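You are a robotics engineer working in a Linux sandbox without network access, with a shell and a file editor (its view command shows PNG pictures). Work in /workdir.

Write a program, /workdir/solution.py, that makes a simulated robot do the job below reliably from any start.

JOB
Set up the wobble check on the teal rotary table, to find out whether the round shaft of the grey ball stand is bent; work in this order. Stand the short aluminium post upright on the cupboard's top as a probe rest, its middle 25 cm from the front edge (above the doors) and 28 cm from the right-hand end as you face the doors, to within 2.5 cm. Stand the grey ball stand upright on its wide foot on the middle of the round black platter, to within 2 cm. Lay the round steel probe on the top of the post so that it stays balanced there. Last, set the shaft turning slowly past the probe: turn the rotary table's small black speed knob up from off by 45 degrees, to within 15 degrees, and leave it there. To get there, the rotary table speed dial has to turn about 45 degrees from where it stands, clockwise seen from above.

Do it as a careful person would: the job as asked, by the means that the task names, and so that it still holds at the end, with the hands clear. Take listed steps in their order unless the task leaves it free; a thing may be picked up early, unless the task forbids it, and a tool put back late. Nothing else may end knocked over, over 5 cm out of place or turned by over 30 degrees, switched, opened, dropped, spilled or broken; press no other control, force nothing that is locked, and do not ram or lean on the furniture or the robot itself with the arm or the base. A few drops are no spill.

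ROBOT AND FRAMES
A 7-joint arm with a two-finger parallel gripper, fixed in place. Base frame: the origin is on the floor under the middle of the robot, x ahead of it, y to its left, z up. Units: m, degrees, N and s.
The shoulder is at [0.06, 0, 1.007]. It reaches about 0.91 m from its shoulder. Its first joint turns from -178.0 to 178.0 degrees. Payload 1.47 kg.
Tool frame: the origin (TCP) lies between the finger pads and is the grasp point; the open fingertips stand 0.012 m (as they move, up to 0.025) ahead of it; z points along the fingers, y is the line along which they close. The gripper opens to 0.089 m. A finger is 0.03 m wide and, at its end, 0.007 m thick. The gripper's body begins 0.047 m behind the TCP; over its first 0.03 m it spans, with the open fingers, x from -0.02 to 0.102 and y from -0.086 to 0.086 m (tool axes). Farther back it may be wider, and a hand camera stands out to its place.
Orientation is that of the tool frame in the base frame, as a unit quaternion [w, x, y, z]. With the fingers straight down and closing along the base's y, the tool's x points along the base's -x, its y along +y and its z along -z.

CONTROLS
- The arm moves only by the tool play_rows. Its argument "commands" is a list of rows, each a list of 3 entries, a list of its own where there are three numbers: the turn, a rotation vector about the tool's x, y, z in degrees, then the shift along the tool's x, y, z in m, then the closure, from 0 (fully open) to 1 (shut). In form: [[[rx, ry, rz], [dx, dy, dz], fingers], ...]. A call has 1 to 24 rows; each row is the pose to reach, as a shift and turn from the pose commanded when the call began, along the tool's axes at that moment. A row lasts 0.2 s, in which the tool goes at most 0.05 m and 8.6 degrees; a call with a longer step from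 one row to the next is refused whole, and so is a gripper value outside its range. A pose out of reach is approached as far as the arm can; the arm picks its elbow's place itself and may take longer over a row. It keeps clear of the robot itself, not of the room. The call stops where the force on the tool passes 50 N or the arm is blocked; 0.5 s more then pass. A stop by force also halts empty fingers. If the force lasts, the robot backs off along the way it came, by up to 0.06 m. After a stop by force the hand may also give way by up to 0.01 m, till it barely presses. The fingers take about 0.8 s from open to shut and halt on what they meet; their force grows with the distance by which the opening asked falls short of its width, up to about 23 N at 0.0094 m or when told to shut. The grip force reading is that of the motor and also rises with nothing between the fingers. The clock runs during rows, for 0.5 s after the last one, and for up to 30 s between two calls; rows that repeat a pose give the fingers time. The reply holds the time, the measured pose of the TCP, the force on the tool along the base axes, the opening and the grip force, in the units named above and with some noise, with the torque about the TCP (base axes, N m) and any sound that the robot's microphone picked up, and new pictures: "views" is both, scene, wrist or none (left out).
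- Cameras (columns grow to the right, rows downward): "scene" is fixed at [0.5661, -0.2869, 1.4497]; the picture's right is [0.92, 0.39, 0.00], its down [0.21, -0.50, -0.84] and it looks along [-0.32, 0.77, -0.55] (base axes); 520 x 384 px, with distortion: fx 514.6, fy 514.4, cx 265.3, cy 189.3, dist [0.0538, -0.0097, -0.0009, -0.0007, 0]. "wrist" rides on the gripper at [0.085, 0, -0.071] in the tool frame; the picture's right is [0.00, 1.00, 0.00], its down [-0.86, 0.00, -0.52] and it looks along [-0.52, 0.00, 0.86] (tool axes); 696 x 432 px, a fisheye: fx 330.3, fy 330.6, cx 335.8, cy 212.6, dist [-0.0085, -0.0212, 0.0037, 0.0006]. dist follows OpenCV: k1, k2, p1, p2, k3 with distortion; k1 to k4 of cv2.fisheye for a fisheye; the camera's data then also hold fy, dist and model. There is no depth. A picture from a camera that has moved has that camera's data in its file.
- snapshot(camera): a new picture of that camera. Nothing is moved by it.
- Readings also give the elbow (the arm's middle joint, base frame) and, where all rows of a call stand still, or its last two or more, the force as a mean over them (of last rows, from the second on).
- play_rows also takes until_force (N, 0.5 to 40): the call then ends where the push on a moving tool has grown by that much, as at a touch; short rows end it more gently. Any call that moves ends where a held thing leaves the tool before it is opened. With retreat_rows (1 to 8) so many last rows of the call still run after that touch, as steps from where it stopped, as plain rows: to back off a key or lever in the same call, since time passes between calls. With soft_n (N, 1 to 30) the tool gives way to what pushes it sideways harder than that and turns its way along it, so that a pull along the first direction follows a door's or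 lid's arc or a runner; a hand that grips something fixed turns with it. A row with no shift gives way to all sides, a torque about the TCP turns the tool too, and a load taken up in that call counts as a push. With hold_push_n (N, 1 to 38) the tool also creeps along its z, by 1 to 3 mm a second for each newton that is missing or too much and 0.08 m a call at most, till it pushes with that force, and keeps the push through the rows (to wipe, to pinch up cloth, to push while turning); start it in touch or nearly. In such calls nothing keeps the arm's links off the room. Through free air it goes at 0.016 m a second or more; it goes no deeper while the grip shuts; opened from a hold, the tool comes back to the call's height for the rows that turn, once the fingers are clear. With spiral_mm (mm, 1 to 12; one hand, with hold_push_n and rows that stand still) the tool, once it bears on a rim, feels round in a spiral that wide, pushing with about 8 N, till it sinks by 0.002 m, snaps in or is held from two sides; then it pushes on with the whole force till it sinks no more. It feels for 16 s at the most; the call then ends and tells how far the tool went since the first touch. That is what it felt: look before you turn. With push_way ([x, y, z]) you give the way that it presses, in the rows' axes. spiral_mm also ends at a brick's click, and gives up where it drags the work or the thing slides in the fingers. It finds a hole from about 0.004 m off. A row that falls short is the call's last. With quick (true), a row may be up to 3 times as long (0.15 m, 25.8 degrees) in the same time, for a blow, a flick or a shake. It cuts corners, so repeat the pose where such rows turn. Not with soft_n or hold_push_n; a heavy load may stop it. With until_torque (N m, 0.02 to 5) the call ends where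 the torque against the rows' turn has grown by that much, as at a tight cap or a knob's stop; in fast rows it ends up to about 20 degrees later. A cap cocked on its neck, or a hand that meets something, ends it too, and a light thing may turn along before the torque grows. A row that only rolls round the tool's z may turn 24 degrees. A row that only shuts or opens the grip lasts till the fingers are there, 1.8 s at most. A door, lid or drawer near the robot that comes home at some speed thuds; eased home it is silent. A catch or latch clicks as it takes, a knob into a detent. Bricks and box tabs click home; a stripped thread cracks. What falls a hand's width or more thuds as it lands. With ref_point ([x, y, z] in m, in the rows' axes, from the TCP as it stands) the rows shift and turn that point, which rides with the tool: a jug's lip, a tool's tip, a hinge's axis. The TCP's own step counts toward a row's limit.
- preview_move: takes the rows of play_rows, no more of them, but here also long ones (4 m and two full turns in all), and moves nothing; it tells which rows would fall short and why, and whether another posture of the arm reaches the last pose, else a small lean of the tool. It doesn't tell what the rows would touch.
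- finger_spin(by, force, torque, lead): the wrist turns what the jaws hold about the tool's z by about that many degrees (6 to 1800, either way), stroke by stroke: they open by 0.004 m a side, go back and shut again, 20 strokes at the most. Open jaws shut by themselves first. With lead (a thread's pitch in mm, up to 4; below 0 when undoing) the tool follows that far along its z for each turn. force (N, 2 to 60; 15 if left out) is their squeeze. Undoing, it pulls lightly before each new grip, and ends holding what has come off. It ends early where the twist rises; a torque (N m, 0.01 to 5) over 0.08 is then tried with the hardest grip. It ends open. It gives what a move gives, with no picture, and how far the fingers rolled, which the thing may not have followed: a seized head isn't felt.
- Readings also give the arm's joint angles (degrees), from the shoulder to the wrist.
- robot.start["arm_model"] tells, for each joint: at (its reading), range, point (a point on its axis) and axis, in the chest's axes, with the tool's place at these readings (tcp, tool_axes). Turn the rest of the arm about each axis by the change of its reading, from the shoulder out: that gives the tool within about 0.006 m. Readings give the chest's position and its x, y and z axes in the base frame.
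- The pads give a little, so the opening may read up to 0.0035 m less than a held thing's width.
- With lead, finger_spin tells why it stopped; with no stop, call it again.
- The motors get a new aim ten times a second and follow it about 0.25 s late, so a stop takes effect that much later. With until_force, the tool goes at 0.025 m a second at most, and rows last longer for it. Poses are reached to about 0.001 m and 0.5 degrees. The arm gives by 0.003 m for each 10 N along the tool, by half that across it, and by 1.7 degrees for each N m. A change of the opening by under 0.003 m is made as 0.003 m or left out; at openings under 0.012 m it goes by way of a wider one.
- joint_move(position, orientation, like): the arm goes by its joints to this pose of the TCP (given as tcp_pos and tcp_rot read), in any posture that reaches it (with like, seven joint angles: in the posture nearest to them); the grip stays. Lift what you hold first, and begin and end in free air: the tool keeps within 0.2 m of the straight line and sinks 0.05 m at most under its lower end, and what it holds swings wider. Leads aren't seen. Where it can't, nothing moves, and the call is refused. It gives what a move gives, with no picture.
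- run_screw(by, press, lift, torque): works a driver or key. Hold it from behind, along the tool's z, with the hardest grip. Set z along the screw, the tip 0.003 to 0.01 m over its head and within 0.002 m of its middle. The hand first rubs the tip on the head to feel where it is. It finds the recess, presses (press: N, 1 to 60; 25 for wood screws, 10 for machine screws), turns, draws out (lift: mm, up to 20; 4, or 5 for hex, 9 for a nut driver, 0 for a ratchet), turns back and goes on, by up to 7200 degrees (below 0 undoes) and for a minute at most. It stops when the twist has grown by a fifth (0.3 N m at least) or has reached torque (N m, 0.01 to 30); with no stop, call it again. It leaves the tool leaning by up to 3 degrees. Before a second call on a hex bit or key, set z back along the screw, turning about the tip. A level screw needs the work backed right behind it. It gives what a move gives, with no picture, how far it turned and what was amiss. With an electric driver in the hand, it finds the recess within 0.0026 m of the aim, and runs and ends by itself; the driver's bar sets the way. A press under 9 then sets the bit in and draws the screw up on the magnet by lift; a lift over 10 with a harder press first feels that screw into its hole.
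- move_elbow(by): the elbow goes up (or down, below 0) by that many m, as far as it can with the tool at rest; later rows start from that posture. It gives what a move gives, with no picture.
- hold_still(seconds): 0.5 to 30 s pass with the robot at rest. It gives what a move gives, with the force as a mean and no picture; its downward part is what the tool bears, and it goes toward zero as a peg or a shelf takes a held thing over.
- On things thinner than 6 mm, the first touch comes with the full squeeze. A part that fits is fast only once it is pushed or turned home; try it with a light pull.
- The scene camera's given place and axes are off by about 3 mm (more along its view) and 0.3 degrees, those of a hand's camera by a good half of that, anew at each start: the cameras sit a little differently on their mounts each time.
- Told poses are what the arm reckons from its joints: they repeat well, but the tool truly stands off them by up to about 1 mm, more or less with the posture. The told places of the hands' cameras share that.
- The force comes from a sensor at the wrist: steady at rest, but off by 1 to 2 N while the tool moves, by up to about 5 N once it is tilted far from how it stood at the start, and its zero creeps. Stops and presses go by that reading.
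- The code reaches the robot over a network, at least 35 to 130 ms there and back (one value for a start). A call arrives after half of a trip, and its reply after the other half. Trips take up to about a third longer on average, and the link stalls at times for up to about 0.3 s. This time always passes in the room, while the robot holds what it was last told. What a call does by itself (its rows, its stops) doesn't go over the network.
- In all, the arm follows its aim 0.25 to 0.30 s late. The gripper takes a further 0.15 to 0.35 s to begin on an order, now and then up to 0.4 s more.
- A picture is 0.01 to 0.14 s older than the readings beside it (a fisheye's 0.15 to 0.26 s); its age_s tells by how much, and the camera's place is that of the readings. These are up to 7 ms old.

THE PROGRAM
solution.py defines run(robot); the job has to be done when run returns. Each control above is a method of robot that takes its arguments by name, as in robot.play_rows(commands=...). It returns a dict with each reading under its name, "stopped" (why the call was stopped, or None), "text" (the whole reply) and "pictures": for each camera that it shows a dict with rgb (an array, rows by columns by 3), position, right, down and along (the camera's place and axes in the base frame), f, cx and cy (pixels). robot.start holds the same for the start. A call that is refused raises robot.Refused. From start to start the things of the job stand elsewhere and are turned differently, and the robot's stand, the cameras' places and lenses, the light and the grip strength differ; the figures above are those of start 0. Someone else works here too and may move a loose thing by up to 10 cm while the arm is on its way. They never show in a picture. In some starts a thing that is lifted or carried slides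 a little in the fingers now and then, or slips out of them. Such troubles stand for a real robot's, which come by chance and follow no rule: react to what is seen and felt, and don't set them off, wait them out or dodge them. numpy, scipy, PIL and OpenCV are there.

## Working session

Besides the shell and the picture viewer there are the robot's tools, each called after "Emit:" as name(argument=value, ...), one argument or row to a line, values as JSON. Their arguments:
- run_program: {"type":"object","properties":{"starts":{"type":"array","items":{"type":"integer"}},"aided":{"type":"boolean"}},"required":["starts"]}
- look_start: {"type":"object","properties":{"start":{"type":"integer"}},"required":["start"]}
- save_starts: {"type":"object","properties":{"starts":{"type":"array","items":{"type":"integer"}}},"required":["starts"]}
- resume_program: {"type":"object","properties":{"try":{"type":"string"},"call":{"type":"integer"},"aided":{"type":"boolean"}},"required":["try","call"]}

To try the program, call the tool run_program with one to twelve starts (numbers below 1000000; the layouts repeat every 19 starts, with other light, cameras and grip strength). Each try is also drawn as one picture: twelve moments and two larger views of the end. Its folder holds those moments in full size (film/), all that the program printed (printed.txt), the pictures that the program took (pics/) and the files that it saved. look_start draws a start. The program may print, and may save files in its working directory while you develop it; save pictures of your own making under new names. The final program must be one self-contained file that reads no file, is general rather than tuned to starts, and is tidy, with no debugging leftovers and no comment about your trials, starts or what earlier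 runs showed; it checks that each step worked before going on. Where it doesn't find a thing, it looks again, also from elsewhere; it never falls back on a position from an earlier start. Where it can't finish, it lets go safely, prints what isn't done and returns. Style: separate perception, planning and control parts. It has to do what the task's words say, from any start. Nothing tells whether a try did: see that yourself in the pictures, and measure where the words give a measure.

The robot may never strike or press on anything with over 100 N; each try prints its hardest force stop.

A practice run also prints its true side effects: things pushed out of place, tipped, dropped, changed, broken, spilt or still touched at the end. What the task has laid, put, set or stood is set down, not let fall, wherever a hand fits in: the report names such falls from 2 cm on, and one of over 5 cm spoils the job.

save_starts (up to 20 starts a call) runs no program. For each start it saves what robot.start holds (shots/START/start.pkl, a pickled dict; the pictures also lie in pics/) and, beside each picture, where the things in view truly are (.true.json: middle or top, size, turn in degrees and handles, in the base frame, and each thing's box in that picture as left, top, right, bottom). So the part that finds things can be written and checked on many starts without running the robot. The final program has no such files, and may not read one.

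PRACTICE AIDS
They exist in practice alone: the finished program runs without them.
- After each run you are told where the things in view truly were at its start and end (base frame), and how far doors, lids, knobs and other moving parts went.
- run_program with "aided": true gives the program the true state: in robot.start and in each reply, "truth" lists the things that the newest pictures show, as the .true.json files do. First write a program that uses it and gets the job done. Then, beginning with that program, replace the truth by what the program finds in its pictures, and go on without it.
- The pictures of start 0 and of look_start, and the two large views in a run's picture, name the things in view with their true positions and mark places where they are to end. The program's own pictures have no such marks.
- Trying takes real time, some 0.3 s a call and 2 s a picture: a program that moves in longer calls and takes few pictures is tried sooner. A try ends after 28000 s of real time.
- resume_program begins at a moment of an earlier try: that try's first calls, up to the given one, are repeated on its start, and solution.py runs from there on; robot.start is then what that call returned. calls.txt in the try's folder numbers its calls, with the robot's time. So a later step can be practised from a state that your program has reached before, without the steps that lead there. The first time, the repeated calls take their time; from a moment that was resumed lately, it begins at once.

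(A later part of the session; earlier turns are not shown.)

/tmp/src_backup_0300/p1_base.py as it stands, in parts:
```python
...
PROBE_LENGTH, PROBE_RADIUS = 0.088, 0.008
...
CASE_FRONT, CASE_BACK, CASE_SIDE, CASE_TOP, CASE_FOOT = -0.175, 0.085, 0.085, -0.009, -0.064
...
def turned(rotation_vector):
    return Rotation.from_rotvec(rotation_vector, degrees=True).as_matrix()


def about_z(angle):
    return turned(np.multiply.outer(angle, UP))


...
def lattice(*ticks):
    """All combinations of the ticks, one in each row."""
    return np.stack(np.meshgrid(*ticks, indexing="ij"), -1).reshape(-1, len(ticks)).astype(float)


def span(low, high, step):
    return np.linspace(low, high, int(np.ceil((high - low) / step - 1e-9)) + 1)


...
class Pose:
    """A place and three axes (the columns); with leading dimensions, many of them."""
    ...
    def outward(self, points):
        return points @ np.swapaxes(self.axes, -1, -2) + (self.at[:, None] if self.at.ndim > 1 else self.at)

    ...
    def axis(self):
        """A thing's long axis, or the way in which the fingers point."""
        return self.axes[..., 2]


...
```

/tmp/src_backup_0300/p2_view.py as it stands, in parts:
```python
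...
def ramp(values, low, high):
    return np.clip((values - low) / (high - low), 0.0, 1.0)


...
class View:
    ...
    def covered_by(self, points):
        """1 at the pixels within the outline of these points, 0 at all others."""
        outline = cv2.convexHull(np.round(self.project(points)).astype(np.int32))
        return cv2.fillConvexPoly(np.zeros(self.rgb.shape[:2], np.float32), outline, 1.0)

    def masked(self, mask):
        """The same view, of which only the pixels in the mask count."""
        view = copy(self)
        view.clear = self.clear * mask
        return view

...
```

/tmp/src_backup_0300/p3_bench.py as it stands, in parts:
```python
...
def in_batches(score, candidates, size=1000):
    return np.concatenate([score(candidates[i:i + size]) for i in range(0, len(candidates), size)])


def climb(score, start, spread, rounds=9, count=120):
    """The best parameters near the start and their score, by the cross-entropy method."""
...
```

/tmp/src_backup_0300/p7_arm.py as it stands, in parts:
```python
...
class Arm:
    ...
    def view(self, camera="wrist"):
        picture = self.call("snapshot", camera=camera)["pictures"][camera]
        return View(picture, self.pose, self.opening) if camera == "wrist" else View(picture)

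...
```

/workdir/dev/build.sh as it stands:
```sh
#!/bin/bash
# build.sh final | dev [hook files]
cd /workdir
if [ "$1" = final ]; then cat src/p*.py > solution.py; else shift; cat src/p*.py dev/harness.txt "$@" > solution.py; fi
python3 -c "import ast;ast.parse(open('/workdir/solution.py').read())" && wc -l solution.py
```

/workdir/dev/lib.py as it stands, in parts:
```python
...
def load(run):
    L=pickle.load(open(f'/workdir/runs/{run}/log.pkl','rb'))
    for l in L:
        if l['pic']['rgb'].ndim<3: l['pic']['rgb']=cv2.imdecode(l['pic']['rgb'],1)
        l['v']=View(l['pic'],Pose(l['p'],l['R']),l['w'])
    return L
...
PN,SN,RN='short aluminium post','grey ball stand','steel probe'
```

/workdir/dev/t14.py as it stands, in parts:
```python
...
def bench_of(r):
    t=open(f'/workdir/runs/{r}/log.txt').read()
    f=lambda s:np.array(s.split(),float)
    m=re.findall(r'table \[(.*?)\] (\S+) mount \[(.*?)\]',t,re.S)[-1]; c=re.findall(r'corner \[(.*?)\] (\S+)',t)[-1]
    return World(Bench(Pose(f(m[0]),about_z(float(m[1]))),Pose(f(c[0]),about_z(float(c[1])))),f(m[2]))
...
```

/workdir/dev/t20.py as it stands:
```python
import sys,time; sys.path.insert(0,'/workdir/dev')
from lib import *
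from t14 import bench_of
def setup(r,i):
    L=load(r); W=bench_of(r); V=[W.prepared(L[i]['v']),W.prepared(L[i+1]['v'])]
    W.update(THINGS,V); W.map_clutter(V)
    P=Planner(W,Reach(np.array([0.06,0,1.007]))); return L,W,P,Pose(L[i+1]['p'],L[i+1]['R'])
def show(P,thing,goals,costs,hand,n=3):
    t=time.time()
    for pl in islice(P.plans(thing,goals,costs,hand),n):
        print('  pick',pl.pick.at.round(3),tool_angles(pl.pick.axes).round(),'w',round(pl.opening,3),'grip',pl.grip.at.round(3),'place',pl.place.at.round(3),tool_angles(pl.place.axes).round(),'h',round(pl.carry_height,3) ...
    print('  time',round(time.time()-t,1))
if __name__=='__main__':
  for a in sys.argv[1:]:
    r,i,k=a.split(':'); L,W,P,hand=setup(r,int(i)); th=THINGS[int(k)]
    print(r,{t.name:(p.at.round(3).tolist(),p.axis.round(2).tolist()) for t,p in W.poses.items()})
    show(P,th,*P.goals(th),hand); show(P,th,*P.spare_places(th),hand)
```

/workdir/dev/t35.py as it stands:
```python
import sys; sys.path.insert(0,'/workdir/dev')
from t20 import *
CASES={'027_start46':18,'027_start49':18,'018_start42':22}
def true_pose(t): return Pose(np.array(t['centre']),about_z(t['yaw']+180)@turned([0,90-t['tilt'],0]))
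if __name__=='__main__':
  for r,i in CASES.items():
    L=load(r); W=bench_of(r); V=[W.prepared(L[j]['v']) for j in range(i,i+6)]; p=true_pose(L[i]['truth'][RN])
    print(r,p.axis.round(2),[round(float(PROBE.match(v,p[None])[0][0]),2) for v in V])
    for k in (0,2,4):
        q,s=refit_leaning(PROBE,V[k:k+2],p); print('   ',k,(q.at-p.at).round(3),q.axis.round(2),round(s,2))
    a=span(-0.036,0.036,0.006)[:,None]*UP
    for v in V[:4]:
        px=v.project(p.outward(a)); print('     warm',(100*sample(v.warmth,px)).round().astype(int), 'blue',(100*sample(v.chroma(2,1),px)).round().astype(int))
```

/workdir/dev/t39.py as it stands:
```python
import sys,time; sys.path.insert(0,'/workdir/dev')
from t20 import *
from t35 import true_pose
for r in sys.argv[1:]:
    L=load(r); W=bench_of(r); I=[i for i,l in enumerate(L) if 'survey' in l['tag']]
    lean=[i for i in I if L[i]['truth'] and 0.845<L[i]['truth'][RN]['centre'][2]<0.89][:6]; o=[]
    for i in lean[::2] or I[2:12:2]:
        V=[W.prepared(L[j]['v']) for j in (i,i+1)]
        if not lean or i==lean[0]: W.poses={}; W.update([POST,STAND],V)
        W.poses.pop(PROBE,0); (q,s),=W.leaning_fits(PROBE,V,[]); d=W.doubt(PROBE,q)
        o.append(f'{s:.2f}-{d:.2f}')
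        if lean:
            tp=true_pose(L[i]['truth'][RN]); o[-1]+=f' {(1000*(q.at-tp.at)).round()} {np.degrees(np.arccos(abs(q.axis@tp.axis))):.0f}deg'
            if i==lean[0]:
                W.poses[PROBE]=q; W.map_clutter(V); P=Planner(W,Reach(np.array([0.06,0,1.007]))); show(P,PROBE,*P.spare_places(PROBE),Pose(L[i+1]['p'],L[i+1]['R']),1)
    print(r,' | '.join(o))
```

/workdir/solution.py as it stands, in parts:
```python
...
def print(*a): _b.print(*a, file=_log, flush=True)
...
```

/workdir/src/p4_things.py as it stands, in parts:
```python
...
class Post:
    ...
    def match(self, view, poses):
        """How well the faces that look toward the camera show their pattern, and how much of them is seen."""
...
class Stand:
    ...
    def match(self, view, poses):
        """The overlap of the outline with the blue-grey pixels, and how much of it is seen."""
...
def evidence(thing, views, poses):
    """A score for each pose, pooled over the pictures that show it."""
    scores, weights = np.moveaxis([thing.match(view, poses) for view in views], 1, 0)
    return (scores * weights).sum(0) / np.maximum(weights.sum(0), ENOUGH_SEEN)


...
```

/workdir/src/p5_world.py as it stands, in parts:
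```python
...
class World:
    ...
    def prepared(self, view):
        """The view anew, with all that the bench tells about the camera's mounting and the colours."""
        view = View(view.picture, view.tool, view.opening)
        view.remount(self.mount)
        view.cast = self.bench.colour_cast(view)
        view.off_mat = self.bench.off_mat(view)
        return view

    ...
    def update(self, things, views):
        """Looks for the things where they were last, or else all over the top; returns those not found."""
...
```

```bash
cd /workdir; cat > dev/t42.py <<'E'
import sys,time; sys.path.insert(0,'/workdir/dev')
from t20 import *
from t35 import true_pose
def edge(views, table, prior):
    def poses(tries):
        back, tilt, heading = tries.T
        axes = about_z(heading) @ turned(np.multiply.outer(90 - np.clip(tilt, 38, 80), [0, 1, 0]))
        under, along = axes[..., 0], axes[..., 2]
        at_edge = np.outer(back, [1, 0, 0]) + [0, CASE_SIDE, CASE_TOP] - PROBE_RADIUS * under
        lowest = (at_edge + PROBE_RADIUS * under - PROBE_LENGTH / 2 * along)[:, 2]
        return table @ Pose(at_edge + ((CASE_FOOT - lowest) / along[:, 2])[:, None] * along, axes)
    def score(tries): return evidence(PROBE, views, poses(tries))-prior*ramp(tries[:,1],40,80)
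    seeds = lattice(span(CASE_FRONT, CASE_BACK, 0.004), span(38, 78, 5), span(-150, -30, 10))
    best, top = climb(score, seeds[np.argmax(in_batches(score, seeds))], [0.003, 4.0, 6.0])
    return poses(best[None])[0], top
for r in sys.argv[1:]:
    L=load(r); W=bench_of(r); I=[i for i,l in enumerate(L) if 'survey' in l['tag']]
    lean=[i for i in I if L[i]['truth'] and 0.845<L[i]['truth'][RN]['centre'][2]<0.89][:4]
    for i in lean[::2]:
        V=[W.prepared(L[j]['v']) for j in (i,i+1)]
        if i==lean[0]: W.poses={}; W.update([POST,STAND],V)
        for other, pose in W.poses.items(): V = [view.masked(1 - view.covered_by(pose.outward(other.shell))) for view in V]
        tp=true_pose(L[i]['truth'][RN]); o=[]
        for pr in (0,0.2,0.4,0.6):
            q,s=edge(V,W.bench.table,pr); o.append(f"{s:.2f} {np.linalg.norm(1000*(q.at-tp.at)):.0f}mm {np.degrees(np.arccos(abs(q.axis@tp.axis))):.0f}deg")
        print(r,i,L[i]['truth'][RN]['tilt'],' | '.join(o))
E
OMP_NUM_THREADS=1 python3 dev/t42.py 027_start46 027_start49 018_start42 029_start39 030_start46 030_start49 030_start39
```

```text
027_start46 18 54 0.99 2mm 6deg | 0.94 2mm 6deg | 0.89 2mm 8deg | 0.86 2mm 8deg
027_start46 20 54 0.94 1mm 7deg | 0.91 1mm 7deg | 0.87 1mm 7deg | 0.84 1mm 7deg
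027_start49 18 50 1.06 1mm 8deg | 1.05 1mm 8deg | 1.04 1mm 9deg | 1.04 1mm 9deg
027_start49 20 50 0.94 2mm 9deg | 0.94 2mm 9deg | 0.93 2mm 9deg | 0.92 2mm 9deg
018_start42 22 62 0.73 8mm 17deg | 0.58 3mm 4deg | 0.49 3mm 4deg | 0.43 8mm 12deg
018_start42 24 62 0.65 13mm 29deg | 0.53 3mm 4deg | 0.44 3mm 4deg | 0.35 8mm 11deg
029_start39 30 55 1.19 17mm 31deg | 0.96 3mm 8deg | 0.92 3mm 8deg | 0.89 3mm 8deg
029_start39 32 55 1.10 39mm 46deg | 0.96 3mm 9deg | 0.93 4mm 9deg | 0.91 4mm 9deg
030_start46 22 40 1.10 2mm 2deg | 1.09 2mm 1deg | 1.09 2mm 1deg | 1.09 2mm 1deg
030_start49 18 50 0.80 10mm 17deg | 0.79 3mm 2deg | 0.74 3mm 2deg | 0.69 3mm 3deg
030_start49 22 50 0.83 13mm 24deg | 0.80 4mm 1deg | 0.76 4mm 3deg | 0.72 5mm 3deg
030_start39 18 44 0.91 17mm 23deg | 0.96 4mm 2deg | 0.94 4mm 2deg | 0.92 4mm 2deg
030_start39 22 42 1.07 3mm 1deg | 1.05 3mm 1deg | 1.04 3mm 1deg | 1.03 3mm 1deg
```

```bash
cd /workdir; python3 - <<'E'
def sub(f,a,b):
    s=open(f).read(); assert s.count(a)==1,(f,a); open(f,'w').write(s.replace(a,b))
sub('src/p4_things.py',"""    def score(tries):
        return evidence(PROBE, views, poses(tries))

    seeds = lattice(span(CASE_FRONT, CASE_BACK, 0.004), span(38, 78, 5), span(-150, -30, 10))
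    best, top = climb(score, seeds[np.argmax(in_batches(score, seeds))], [0.003, 4.0, 6.0])
    return poses(best[None])[0], top
""","""    def score(tries):       # the steeper a rod, the shorter it looks from above, and the more easily it fits
        return evidence(PROBE, views, poses(tries)) - 0.2 * ramp(tries[:, 1], 40, 80)

    seeds = lattice(span(CASE_FRONT, CASE_BACK, 0.004), span(38, 78, 5), span(-150, -30, 10))
    best = poses(climb(score, seeds[np.argmax(in_batches(score, seeds))], [0.003, 4.0, 6.0])[0][None])
    return best[0], evidence(PROBE, views, best)[0]
""")
E
OMP_NUM_THREADS=1 python3 dev/t39.py 018_start42 029_start39 030_start49 019_start400 019_start403 019_start407; dev/build.sh dev dev/hook_tight.txt
```

```text
  pick [0.447 0.308 0.906] [97. -3. -0.] w 0.046 grip [-0.01   0.     0.045] place [0.396 0.363 0.871] [90. 33.  0.] h 0.938
  time 2.9
018_start42 0.67-0.00 [-0.  2.  1.] 4deg | 0.62-0.00 [-1.  2.  1.] 4deg | 0.77-0.00 [-8. -3.  4.] 12deg
  time 2.3
029_start39 1.00-0.00 [-1.  1.  2.] 8deg | 1.00-0.00 [-1.  2.  2.] 9deg | 0.92-0.00 [-1.  2.  2.] 9deg
  pick [0.43  0.337 0.868] [94. -5. -0.] w 0.046 grip [-0.012 -0.     0.002] place [0.396 0.404 0.856] [90. 23.  0.] h 0.91
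  time 2.9
030_start49 0.84-0.00 [-0.  2.  2.] 2deg | 0.85-0.00 [2. 3. 1.] 1deg
019_start400 0.19-0.00 | 0.38-0.00 | 0.37-0.00 | 0.76-0.00 | 0.75-0.00
019_start403 0.37-0.00 | 0.38-0.00 | 0.40-0.00 | 0.70-0.00 | 0.69-0.00
019_start407 0.50-0.00 | 0.53-0.00 | 0.46-0.00 | 0.45-0.00 | 0.73-0.00
1770 solution.py
```

Emit:
run_program(
  starts=[51,52,53,54,55,56,57,58],
  aided=true,
)

```text
start 51: the program ran to its end; ended at 293 s after 143 calls; force stops 0; side effects: none; picture: runs/031_start51/film.png
truly, at the start (base frame, m): short aluminium post middle [0.489, 0.221, 0.924], turned -20.0 degrees; side cupboard top top [0.506, 0.72, 0.82], turned -90.0 degrees; grey ball stand middle [0.432, 0.392, 0.851], turned -56.0 degrees; platter top top [0.525, 0.22, 0.884], turned 180.0 degrees; steel probe middle [0.35, 0.4, 0.828], turned -90.0 degrees; short post top top [0.489, 0.221, 0.964], turned -32.0 degrees; rotary table speed dial middle [0.4, 0.22, 0.887], turned to 0.0 degrees (shut 0.0, open 180.0); rotary table platter middle [0.525, 0.22, 0.88], turned to -0.0 degrees (shut 0.0, open 360.0); rotary table middle [0.48, 0.22, 0.847], turned 180.0 degrees
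truly, at the end (base frame, m): short aluminium post middle [0.526, 0.353, 0.86], turned 0.0 degrees; side cupboard top top [0.506, 0.72, 0.82], turned -90.0 degrees; grey ball stand middle [0.524, 0.22, 0.915], turned -84.0 degrees; platter top top [0.525, 0.22, 0.884], turned -180.0 degrees; steel probe middle [0.525, 0.352, 0.908], turned -90.0 degrees; short post top top [0.526, 0.353, 0.9], turned -12.0 degrees; rotary table speed dial middle [0.4, 0.22, 0.887], turned to 44.8 degrees (shut 0.0, open 180.0); rotary table platter middle [0.525, 0.22, 0.88], turned to 0.4 degrees (shut 0.0, open 360.0); rotary table middle [0.48, 0.22, 0.847], turned 180.0 degrees; rotary table plug middle [0.738, 0.36, 0.95], turned -90.0 degrees; rotary table cord middle [0.681, 0.304, 0.845]; charger plug middle [0.738, 0.5, 0.95], turned -90.0 degrees; battery charger middle [0.42, 0.54, 0.833], turned -180.0 degrees; charger cord middle [0.623, 0.53, 0.84]
truly, parts that move: rotary table speed dial turns from 0 (shut) to 180 (open) degrees: 0 at the start, 0 to 44.8 on the way, 44.8 at the end; rotary table platter turns from 0 (shut) to 360 (open) degrees: -0 at the start, -0.1 to 1.3 on the way, 0.4 at the end; left charger spring contact slides from 0 (shut) to 3 (open) mm: -0 at the start, -0 to -0 on the way, -0 at the end; right charger spring contact slides from 0 (shut) to 3 (open) mm: -0 at the start, -0 to -0 on the way, -0 at the end
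FORCED ball stand [-0.073  0.075]; FORCED probe [-0.094  0.128]; The wobble check is set up.; real 306; 3 slips

start 52: the program ran to its end; ended at 257 s after 125 calls; force stops 0; side effects: none; picture: runs/031_start52/film.png
truly, at the start (base frame, m): short aluminium post middle [0.525, 0.22, 0.924], turned 180.0 degrees; side cupboard top top [0.506, 0.72, 0.82], turned -90.0 degrees; grey ball stand middle [0.482, 0.426, 0.851], turned 162.0 degrees; platter top top [0.525, 0.22, 0.884], turned 180.0 degrees; steel probe middle [0.395, 0.409, 0.828], turned 42.0 degrees; short post top top [0.525, 0.22, 0.964], turned 168.0 degrees; rotary table speed dial middle [0.4, 0.22, 0.887], turned to 0.0 degrees (shut 0.0, open 180.0); rotary table platter middle [0.525, 0.22, 0.88], turned to -0.0 degrees (shut 0.0, open 360.0); rotary table middle [0.48, 0.22, 0.847], turned 180.0 degrees; rotary table plug middle [0.738, 0.36, 0.95], turned -90.0 degrees
truly, at the end (base frame, m): short aluminium post middle [0.529, 0.351, 0.86], turned 178.0 degrees; side cupboard top top [0.506, 0.72, 0.82], turned -90.0 degrees; grey ball stand middle [0.526, 0.22, 0.915], turned 127.0 degrees; platter top top [0.525, 0.22, 0.884], turned -180.0 degrees; steel probe middle [0.53, 0.347, 0.908], turned -90.0 degrees; short post top top [0.529, 0.351, 0.9], turned 166.0 degrees; rotary table speed dial middle [0.4, 0.22, 0.887], turned to 44.5 degrees (shut 0.0, open 180.0); rotary table platter middle [0.525, 0.22, 0.88], turned to 0.3 degrees (shut 0.0, open 360.0); rotary table middle [0.48, 0.22, 0.847], turned 180.0 degrees; rotary table plug middle [0.738, 0.36, 0.95], turned -90.0 degrees; rotary table cord middle [0.681, 0.304, 0.845];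 charger plug middle [0.738, 0.5, 0.95], turned -90.0 degrees; right charger spring contact middle [0.396, 0.512, 0.844], slid to -0.0 (shut 0.0, open 0.003); battery charger middle [0.42, 0.54, 0.833], turned 180.0 degrees; charger cord middle [0.624, 0.53, 0.84]; left charger spring contact middle [0.397, 0.568, 0.844], slid to -0.0 (shut 0.0, open 0.003)
truly, parts that move: rotary table speed dial turns from 0 (shut) to 180 (open) degrees: 0 at the start, 0 to 44.5 on the way, 44.5 at the end; rotary table platter turns from 0 (shut) to 360 (open) degrees: -0 at the start, -0 to 0.8 on the way, 0.3 at the end; right charger spring contact slides from 0 (shut) to 3 (open) mm: -0 at the start, -0 to -0 on the way, -0 at the end; left charger spring contact slides from 0 (shut) to 3 (open) mm: -0 at the start, -0 to -0 on the way, -0 at the end
FORCED ball stand [-0.079  0.082]; FORCED probe [-0.103  0.103]; The wobble check is set up.; real 287; 2 slips

start 53: the program ran to its end; ended at 257 s after 125 calls; force stops 0; side effects: none; picture: runs/031_start53/film.png
truly, at the start (base frame, m): short aluminium post middle [0.525, 0.253, 0.924], turned 156.0 degrees; side cupboard top top [0.506, 0.72, 0.82], turned -90.0 degrees; grey ball stand middle [0.454, 0.356, 0.851], turned -157.0 degrees; platter top top [0.525, 0.22, 0.884], turned 180.0 degrees; steel probe middle [0.35, 0.4, 0.828], turned -90.0 degrees; short post top top [0.525, 0.253, 0.964], turned 144.0 degrees; rotary table speed dial middle [0.4, 0.22, 0.887], turned to 0.0 degrees (shut 0.0, open 180.0)
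truly, at the end (base frame, m): short aluminium post middle [0.525, 0.351, 0.86], turned 180.0 degrees; side cupboard top top [0.506, 0.72, 0.82], turned -90.0 degrees; grey ball stand middle [0.524, 0.223, 0.915], turned 167.0 degrees; platter top top [0.525, 0.22, 0.884], turned -179.0 degrees; steel probe middle [0.524, 0.354, 0.908], turned -90.0 degrees; short post top top [0.525, 0.351, 0.9], turned 168.0 degrees; rotary table speed dial middle [0.4, 0.22, 0.887], turned to 46.0 degrees (shut 0.0, open 180.0); rotary table platter middle [0.525, 0.22, 0.88], turned to 1.2 degrees (shut 0.0, open 360.0); rotary table middle [0.48, 0.22, 0.847], turned -180.0 degrees; rotary table plug middle [0.738, 0.36, 0.95], turned -90.0 degrees; rotary table cord middle [0.681, 0.304, 0.845]; right charger spring contact middle [0.396, 0.512, 0.844], slid to -0.0 (shut 0.0, open 0.003); charger plug middle [0.738, 0.5, 0.95], turned -90.0 degrees; battery charger middle [0.42, 0.54, 0.833], turned 180.0 degrees; charger cord middle [0.624, 0.53, 0.84]; left charger spring contact middle [0.397, 0.568, 0.844], slid to -0.0 (shut 0.0, open 0.003)
truly, parts that move: rotary table speed dial turns from 0 (shut) to 180 (open) degrees: 0 at the start, 0 to 46 on the way, 46 at the end; rotary table platter turns from 0 (shut) to 360 (open) degrees: -0 at the start, -0 to 1.3 on the way, 1.2 at the end; right charger spring contact slides from 0 (shut) to 3 (open) mm: -0 at the start, -0 to -0 on the way, -0 at the end; left charger spring contact slides from 0 (shut) to 3 (open) mm: -0 at the start, -0 to -0 on the way, -0 at the end; right side cupboard door turns from 0 (shut) to 108 (open) degrees: 0 at the start, 0 to 0 on the way, 0 at the end
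FORCED ball stand [-0.052  0.111]; FORCED probe [-0.078  0.112]; The wobble check is set up.; real 270; 2 slips

start 54: the program ran to its end; ended at 290 s after 144 calls; force stops 0; side effects: none; picture: runs/031_start54/film.png
truly, at the start (base frame, m): short aluminium post middle [0.575, 0.282, 0.924], turned 73.0 degrees; side cupboard top top [0.202, 0.584, 0.82], turned -45.0 degrees; grey ball stand middle [0.396, 0.365, 0.851], turned 121.0 degrees; platter top top [0.569, 0.244, 0.884], turned -135.0 degrees; steel probe middle [0.344, 0.271, 0.828], turned -131.0 degrees; short post top top [0.575, 0.282, 0.964], turned 61.0 degrees; rotary table speed dial middle [0.481, 0.156, 0.887], turned to 0.0 degrees (shut 0.0, open 180.0); rotary table platter middle [0.569, 0.244, 0.88], turned to -0.0 degrees (shut 0.0, open 360.0); rotary table middle [0.537, 0.212, 0.847], turned -135.0 degrees; rotary table plug middle [0.621, 0.494, 0.95], turned -45.0 degrees; battery charger middle [0.269, 0.396, 0.833], turned -135.0 degrees; left charger spring contact middle [0.232, 0.399, 0.844], slid to -0.0 (shut 0.0, open 0.003); charger plug middle [0.522, 0.593, 0.95], turned -45.0 degrees; rotary table cord middle [0.619, 0.414, 0.845]; charger cord middle [0.419, 0.533, 0.84]
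truly, at the end (base frame, m): short aluminium post middle [0.475, 0.348, 0.86], turned 42.0 degrees; side cupboard top top [0.202, 0.584, 0.82], turned -45.0 degrees; grey ball stand middle [0.568, 0.245, 0.915], turned 92.0 degrees; platter top top [0.569, 0.244, 0.884], turned -135.0 degrees; steel probe middle [0.473, 0.347, 0.908], turned 135.0 degrees; short post top top [0.475, 0.348, 0.9], turned 30.0 degrees; rotary table speed dial middle [0.481, 0.156, 0.887], turned to 45.9 degrees (shut 0.0, open 180.0); rotary table platter middle [0.569, 0.244, 0.88], turned to 0.3 degrees (shut 0.0, open 360.0); rotary table middle [0.537, 0.212, 0.847], turned -135.0 degrees; rotary table plug middle [0.621, 0.494, 0.95], turned -45.0 degrees; rotary table cord middle [0.619, 0.414, 0.845]; charger plug middle [0.522, 0.593, 0.95], turned -45.0 degrees; battery charger middle [0.269, 0.396, 0.833], turned -135.0 degrees; charger cord middle [0.419, 0.533, 0.84]; left charger spring contact middle [0.232, 0.399, 0.844], slid to -0.0 (shut 0.0, open 0.003)
truly, parts that move: rotary table speed dial turns from 0 (shut) to 180 (open) degrees: 0 at the start, 0 to 46.3 on the way, 45.9 at the end; rotary table platter turns from 0 (shut) to 360 (open) degrees: -0 at the start, -0 to 0.3 on the way, 0.3 at the end; left charger spring contact slides from 0 (shut) to 3 (open) mm: -0 at the start, -0 to -0 on the way, -0 at the end; right charger spring contact slides from 0 (shut) to 3 (open) mm: -0 at the start, -0 to -0 on the way, -0 at the end
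FORCED ball stand [-0.096  0.094]; FORCED probe [-0.089  0.095]; The wobble check is set up.; real 312; 3 slips

start 55: the program ran to its end; ended at 337 s after 162 calls; force stops 0; side effects: none; picture: runs/031_start55/film.png
truly, at the start (base frame, m): short aluminium post middle [0.525, 0.22, 0.924], turned 180.0 degrees; side cupboard top top [0.506, 0.72, 0.82], turned -90.0 degrees; grey ball stand middle [0.489, 0.417, 0.851], turned -146.0 degrees; platter top top [0.525, 0.22, 0.884], turned 180.0 degrees; steel probe middle [0.391, 0.408, 0.828], turned 152.0 degrees; short post top top [0.525, 0.22, 0.964], turned 168.0 degrees; rotary table speed dial middle [0.4, 0.22, 0.887], turned to 0.0 degrees (shut 0.0, open 180.0); rotary table platter middle [0.525, 0.22, 0.88], turned to -0.0 degrees (shut 0.0, open 360.0); rotary table middle [0.48, 0.22, 0.847], turned 180.0 degrees
truly, at the end (base frame, m): short aluminium post middle [0.526, 0.353, 0.86], turned 180.0 degrees; side cupboard top top [0.506, 0.72, 0.82], turned -90.0 degrees; grey ball stand middle [0.527, 0.22, 0.915], turned -174.0 degrees; platter top top [0.525, 0.22, 0.884], turned -179.0 degrees; steel probe middle [0.527, 0.353, 0.908], turned 89.0 degrees; short post top top [0.526, 0.353, 0.9], turned 168.0 degrees; rotary table speed dial middle [0.4, 0.22, 0.887], turned to 45.1 degrees (shut 0.0, open 180.0); rotary table platter middle [0.525, 0.22, 0.88], turned to 0.6 degrees (shut 0.0, open 360.0); rotary table middle [0.48, 0.22, 0.847], turned -180.0 degrees; rotary table plug middle [0.738, 0.36, 0.95], turned -90.0 degrees; rotary table cord middle [0.681, 0.304, 0.845]; charger plug middle [0.738, 0.5, 0.95], turned -90.0 degrees; right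 charger spring contact middle [0.397, 0.514, 0.844], slid to -0.0 (shut 0.0, open 0.003); battery charger middle [0.421, 0.542, 0.833], turned 180.0 degrees; charger cord middle [0.624, 0.531, 0.84]; left charger spring contact middle [0.397, 0.57, 0.844], slid to -0.0 (shut 0.0, open 0.003)
truly, parts that move: rotary table speed dial turns from 0 (shut) to 180 (open) degrees: 0 at the start, 0 to 45.1 on the way, 45.1 at the end; rotary table platter turns from 0 (shut) to 360 (open) degrees: -0 at the start, -0 to 0.6 on the way, 0.6 at the end; right charger spring contact slides from 0 (shut) to 3 (open) mm: -0 at the start, -0 to -0 on the way, -0 at the end; left charger spring contact slides from 0 (shut) to 3 (open) mm: -0 at the start, -0 to -0 on the way, -0 at the end
FORCED ball stand [-0.068  0.091]; ball stand is not where it was see; FORCED probe [-0.078  0.09 ]; fingers met something on their way; fingers met something on their way; The wobble check is set up.; real 345; 2 slips

start 56: the program ran to its end; ended at 298 s after 145 calls; force stops 0; side effects: none; picture: runs/031_start56/film.png
truly, at the start (base frame, m): short aluminium post middle [0.531, 0.31, 0.924], turned 171.0 degrees; side cupboard top top [0.506, 0.77, 0.82], turned -90.0 degrees; grey ball stand middle [0.464, 0.418, 0.851], turned -74.0 degrees; platter top top [0.525, 0.27, 0.884], turned 180.0 degrees; steel probe middle [0.35, 0.45, 0.828], turned -90.0 degrees; short post top top [0.531, 0.31, 0.964], turned 159.0 degrees; rotary table speed dial middle [0.4, 0.27, 0.887], turned to 0.0 degrees (shut 0.0, open 180.0); rotary table middle [0.48, 0.27, 0.847], turned 180.0 degrees; rotary table platter middle [0.525, 0.27, 0.88], turned to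 -0.0 degrees (shut 0.0, open 360.0)
truly, at the end (base frame, m): short aluminium post middle [0.523, 0.404, 0.86], turned -150.0 degrees; side cupboard top top [0.506, 0.77, 0.82], turned -90.0 degrees; grey ball stand middle [0.524, 0.272, 0.915], turned -103.0 degrees; platter top top [0.525, 0.27, 0.884], turned 179.0 degrees; steel probe middle [0.523, 0.404, 0.908], turned 120.0 degrees; short post top top [0.523, 0.404, 0.9], turned -162.0 degrees; rotary table speed dial middle [0.4, 0.27, 0.887], turned to 45.1 degrees (shut 0.0, open 180.0); rotary table platter middle [0.525, 0.27, 0.88], turned to -1.4 degrees (shut 0.0, open 360.0); rotary table middle [0.48, 0.27, 0.847], turned -180.0 degrees; rotary table plug middle [0.738, 0.41, 0.95], turned -90.0 degrees; rotary table cord middle [0.681, 0.354, 0.845]; charger plug middle [0.738, 0.55, 0.95], turned -90.0 degrees; battery charger middle [0.42, 0.59, 0.833], turned -180.0 degrees; charger cord middle [0.623, 0.58, 0.84]; left charger spring contact middle [0.396, 0.618, 0.844], slid to -0.0 (shut 0.0, open 0.003)
truly, parts that move: rotary table speed dial turns from 0 (shut) to 180 (open) degrees: 0 at the start, 0 to 45.1 on the way, 45.1 at the end; rotary table platter turns from 0 (shut) to 360 (open) degrees: -0 at the start, -1.4 to -0 on the way, -1.4 at the end; left charger spring contact slides from 0 (shut) to 3 (open) mm: -0 at the start, -0 to -0 on the way, -0 at the end; right charger spring contact slides from 0 (shut) to 3 (open) mm: -0 at the start, -0 to -0 on the way, -0 at the end
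FORCED ball stand [-0.076  0.099]; The wobble check is set up.; real 309; 3 slips

start 57: the program ran to its end; ended at 329 s after 153 calls; force stops 0; side effects: none; picture: runs/031_start57/film.png
truly, at the start (base frame, m): short aluminium post middle [0.509, 0.29, 0.924], turned 97.0 degrees; side cupboard top top [0.506, 0.77, 0.82], turned -90.0 degrees; grey ball stand middle [0.455, 0.419, 0.851], turned 151.0 degrees; platter top top [0.525, 0.27, 0.884], turned 180.0 degrees; steel probe middle [0.333, 0.434, 0.828], turned 106.0 degrees; short post top top [0.509, 0.29, 0.964], turned 85.0 degrees; rotary table speed dial middle [0.4, 0.27, 0.887], turned to 0.0 degrees (shut 0.0, open 180.0)
truly, at the end (base frame, m): short aluminium post middle [0.525, 0.401, 0.86], turned 90.0 degrees; side cupboard top top [0.506, 0.77, 0.82], turned -90.0 degrees; grey ball stand middle [0.525, 0.271, 0.915], turned 39.0 degrees; platter top top [0.525, 0.27, 0.884], turned -180.0 degrees; steel probe middle [0.525, 0.4, 0.908], turned -90.0 degrees; short post top top [0.525, 0.401, 0.9], turned 78.0 degrees; rotary table speed dial middle [0.4, 0.27, 0.887], turned to 46.5 degrees (shut 0.0, open 180.0); rotary table platter middle [0.525, 0.27, 0.88], turned to 0.4 degrees (shut 0.0, open 360.0); rotary table middle [0.48, 0.27, 0.847], turned 180.0 degrees; rotary table plug middle [0.738, 0.41, 0.95], turned -90.0 degrees; rotary table cord middle [0.681, 0.354, 0.845]; charger plug middle [0.738, 0.55, 0.95], turned -90.0 degrees; right charger spring contact middle [0.396, 0.562, 0.844], slid to -0.0 (shut 0.0, open 0.003); battery charger middle [0.42, 0.59, 0.833], turned 180.0 degrees; charger cord middle [0.624, 0.58, 0.84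]; left charger spring contact middle [0.397, 0.618, 0.844], slid to -0.0 (shut 0.0, open 0.003)
truly, parts that move: rotary table speed dial turns from 0 (shut) to 180 (open) degrees: 0 at the start, 0 to 46.5 on the way, 46.5 at the end; rotary table platter turns from 0 (shut) to 360 (open) degrees: -0 at the start, -0 to 0.4 on the way, 0.4 at the end; left charger spring contact slides from 0 (shut) to 3 (open) mm: -0 at the start, -0 to -0 on the way, -0 at the end; right charger spring contact slides from 0 (shut) to 3 (open) mm: -0 at the start, -0 to -0 on the way, -0 at the end
FORCED ball stand [-0.036  0.087]; FORCED probe [-0.08   0.087]; The wobble check is set up.; real 322; 2 slips

start 58: the program ran to its end; ended at 262 s after 125 calls; force stops 0; side effects: none; picture: runs/031_start58/film.png
truly, at the start (base frame, m): short aluminium post middle [0.492, 0.263, 0.924], turned -111.0 degrees; side cupboard top top [0.506, 0.77, 0.82], turned -90.0 degrees; grey ball stand middle [0.455, 0.423, 0.851], turned -155.0 degrees; platter top top [0.525, 0.27, 0.884], turned 180.0 degrees; steel probe middle [0.363, 0.45, 0.828], turned 12.0 degrees; short post top top [0.492, 0.263, 0.964], turned -123.0 degrees; rotary table speed dial middle [0.4, 0.27, 0.887], turned to 0.0 degrees (shut 0.0, open 180.0); rotary table platter middle [0.525, 0.27, 0.88], turned to 0.0 degrees (shut 0.0, open 360.0)
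truly, at the end (base frame, m): short aluminium post middle [0.525, 0.399, 0.86], turned -91.0 degrees; side cupboard top top [0.506, 0.77, 0.82], turned -90.0 degrees; grey ball stand middle [0.526, 0.268, 0.915], turned 178.0 degrees; platter top top [0.525, 0.27, 0.884], turned -179.0 degrees; steel probe middle [0.526, 0.401, 0.908], turned 90.0 degrees; short post top top [0.525, 0.399, 0.9], turned -103.0 degrees; rotary table speed dial middle [0.4, 0.27, 0.887], turned to 44.5 degrees (shut 0.0, open 180.0); rotary table platter middle [0.525, 0.27, 0.88], turned to 1.4 degrees (shut 0.0, open 360.0); rotary table middle [0.48, 0.27, 0.847], turned 180.0 degrees; rotary table plug middle [0.738, 0.41, 0.95], turned -90.0 degrees; rotary table cord middle [0.681, 0.354, 0.845]; charger plug middle [0.738, 0.55, 0.95], turned -90.0 degrees; right charger spring contact middle [0.396, 0.562, 0.844], slid to -0.0 (shut 0.0, open 0.003); battery charger middle [0.42, 0.59, 0.833], turned 180.0 degrees; charger cord middle [0.624, 0.58, 0.84]; left charger spring contact middle [0.397, 0.618, 0.844], slid to -0.0 (shut 0.0, open 0.003)
truly, parts that move: rotary table speed dial turns from 0 (shut) to 180 (open) degrees: 0 at the start, 0 to 44.7 on the way, 44.5 at the end; rotary table platter turns from 0 (shut) to 360 (open) degrees: 0 at the start, 0 to 1.4 on the way, 1.4 at the end; right charger spring contact slides from 0 (shut) to 3 (open) mm: -0 at the start, -0 to -0 on the way, -0 at the end; left charger spring contact slides from 0 (shut) to 3 (open) mm: -0 at the start, -0 to -0 on the way, -0 at the end; right side cupboard door turns from 0 (shut) to 108 (open) degrees: 0 at the start, 0 to 0 on the way, 0 at the end
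FORCED ball stand [-0.082  0.082]; FORCED probe [-0.053  0.104]; The wobble check is set up.; real 280; 2 slips
```

```bash
cd /workdir; cat src/p*.py > /tmp/final.py; awk 'length>120{print FILENAME": "FNR}' /tmp/final.py; python3 -m pyflakes /tmp/final.py 2>&1 | head; python3 -m pycodestyle --max-line-length=120 /tmp/final.py 2>&1 | head; python3 - <<'E'
import ast,re,collections
s=open('/tmp/final.py').read(); t=ast.parse(s)
names=set()
for n in ast.walk(t):
    if isinstance(n,(ast.FunctionDef,ast.ClassDef)): names.add(n.name)
    if isinstance(n,ast.Name) and isinstance(n.ctx,ast.Store): names.add(n.id)
    if isinstance(n,ast.Attribute) and isinstance(n.ctx,ast.Store): names.add(n.attr)
    if isinstance(n,ast.alias): names.add((n.asname or n.name))
    if isinstance(n,ast.arg): names.add(n.arg)
print([n for n in names if len(re.findall(r'\b'+re.escape(n)+r'\b',s))<2])
# unused locals / args
for f in ast.walk(t):
    if isinstance(f,ast.FunctionDef):
        st={n.id for n in ast.walk(f) if isinstance(n,ast.Name) and isinstance(n.ctx,ast.Store)}|{a.arg for a in f.args.args}
        ld={n.id for n in ast.walk(f) if isinstance(n,ast.Name) and isinstance(n.ctx,ast.Load)}
        u=st-ld-{'_','self'}
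        if u: print(f.name,u)
# blank lines between top-level items
L=s.split('\n')
for i,l in enumerate(L):
    if re.match(r'(def|class|@dataclass|@cache)',l) and not L[i-1].startswith('@') and not (L[i-1]=='' and (L[i-2]=='' or L[i-2].startswith('# ='))): print('blank',i+1,l)
print(repr(s[-40:]), len(L))
print([ (i+1) for i,l in enumerate(L) if l!=l.rstrip()])
E
grep -n -i "trial\|start [0-9]\|debug\|todo\|earlier run\|truth" /tmp/final.py; cat dev/slides.py | head -30
```

```text
python3.13: No module named pyflakes
python3.13: No module named pycodestyle
['__getitem__', '__matmul__']
'\n\n\ndef run(robot):\n    Job(robot).run()\n' 1669
[]
import sys,re,os,numpy as np
for r in sorted(os.listdir('runs')):
    if r<sys.argv[1] or not os.path.exists(f'runs/{r}/log.txt'): continue
    o=[]; tr=None
    for l in open(f'runs/{r}/log.txt'):
        m=re.search(r' p\[(.*?)\] a\[(.*?)\].* w([\d.]+)',l)
        if m: p=np.array(eval(m[1])); a=eval(m[2]); w=float(m[3])
        if 'SNAP' in l: tr={k:(np.array(eval(c)),float(y),t) for k,c,y,t in re.findall(r' ([PSR])\[(.*?)\]/(\S+)/(\S+)',l)}
        if 'close_on<take' in l:
            k='P' if w>0.033 else 'S' if w>0.02 else 'R'; g=tr[k][0]-p; ga=a[0]
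        if 'SNAP' in l and '_feel<carry' in l:
            d=tr[k][0]-p; th=np.radians(a[0]-ga); R=np.array([[np.cos(th),-np.sin(th),0],[np.sin(th),np.cos(th),0],[0,0,1]])
            e=(d-R@g)*1000; th=np.radians(a[0]); e=np.array([[np.cos(th),np.sin(th),0],[-np.sin(th),np.cos(th),0],[0,0,1]])@e
            o.append(f"{k}{e.round().astype(int).tolist()}/{tr[k][2]}".replace(' ',''))
        if 'slipped' in l: o.append(k+'-OUT')
    print(r,' '.join(o))
```

```bash
cd /workdir; cp -r src /tmp/src_backup_0400; dev/build.sh dev
```

```text
1746 solution.py
```

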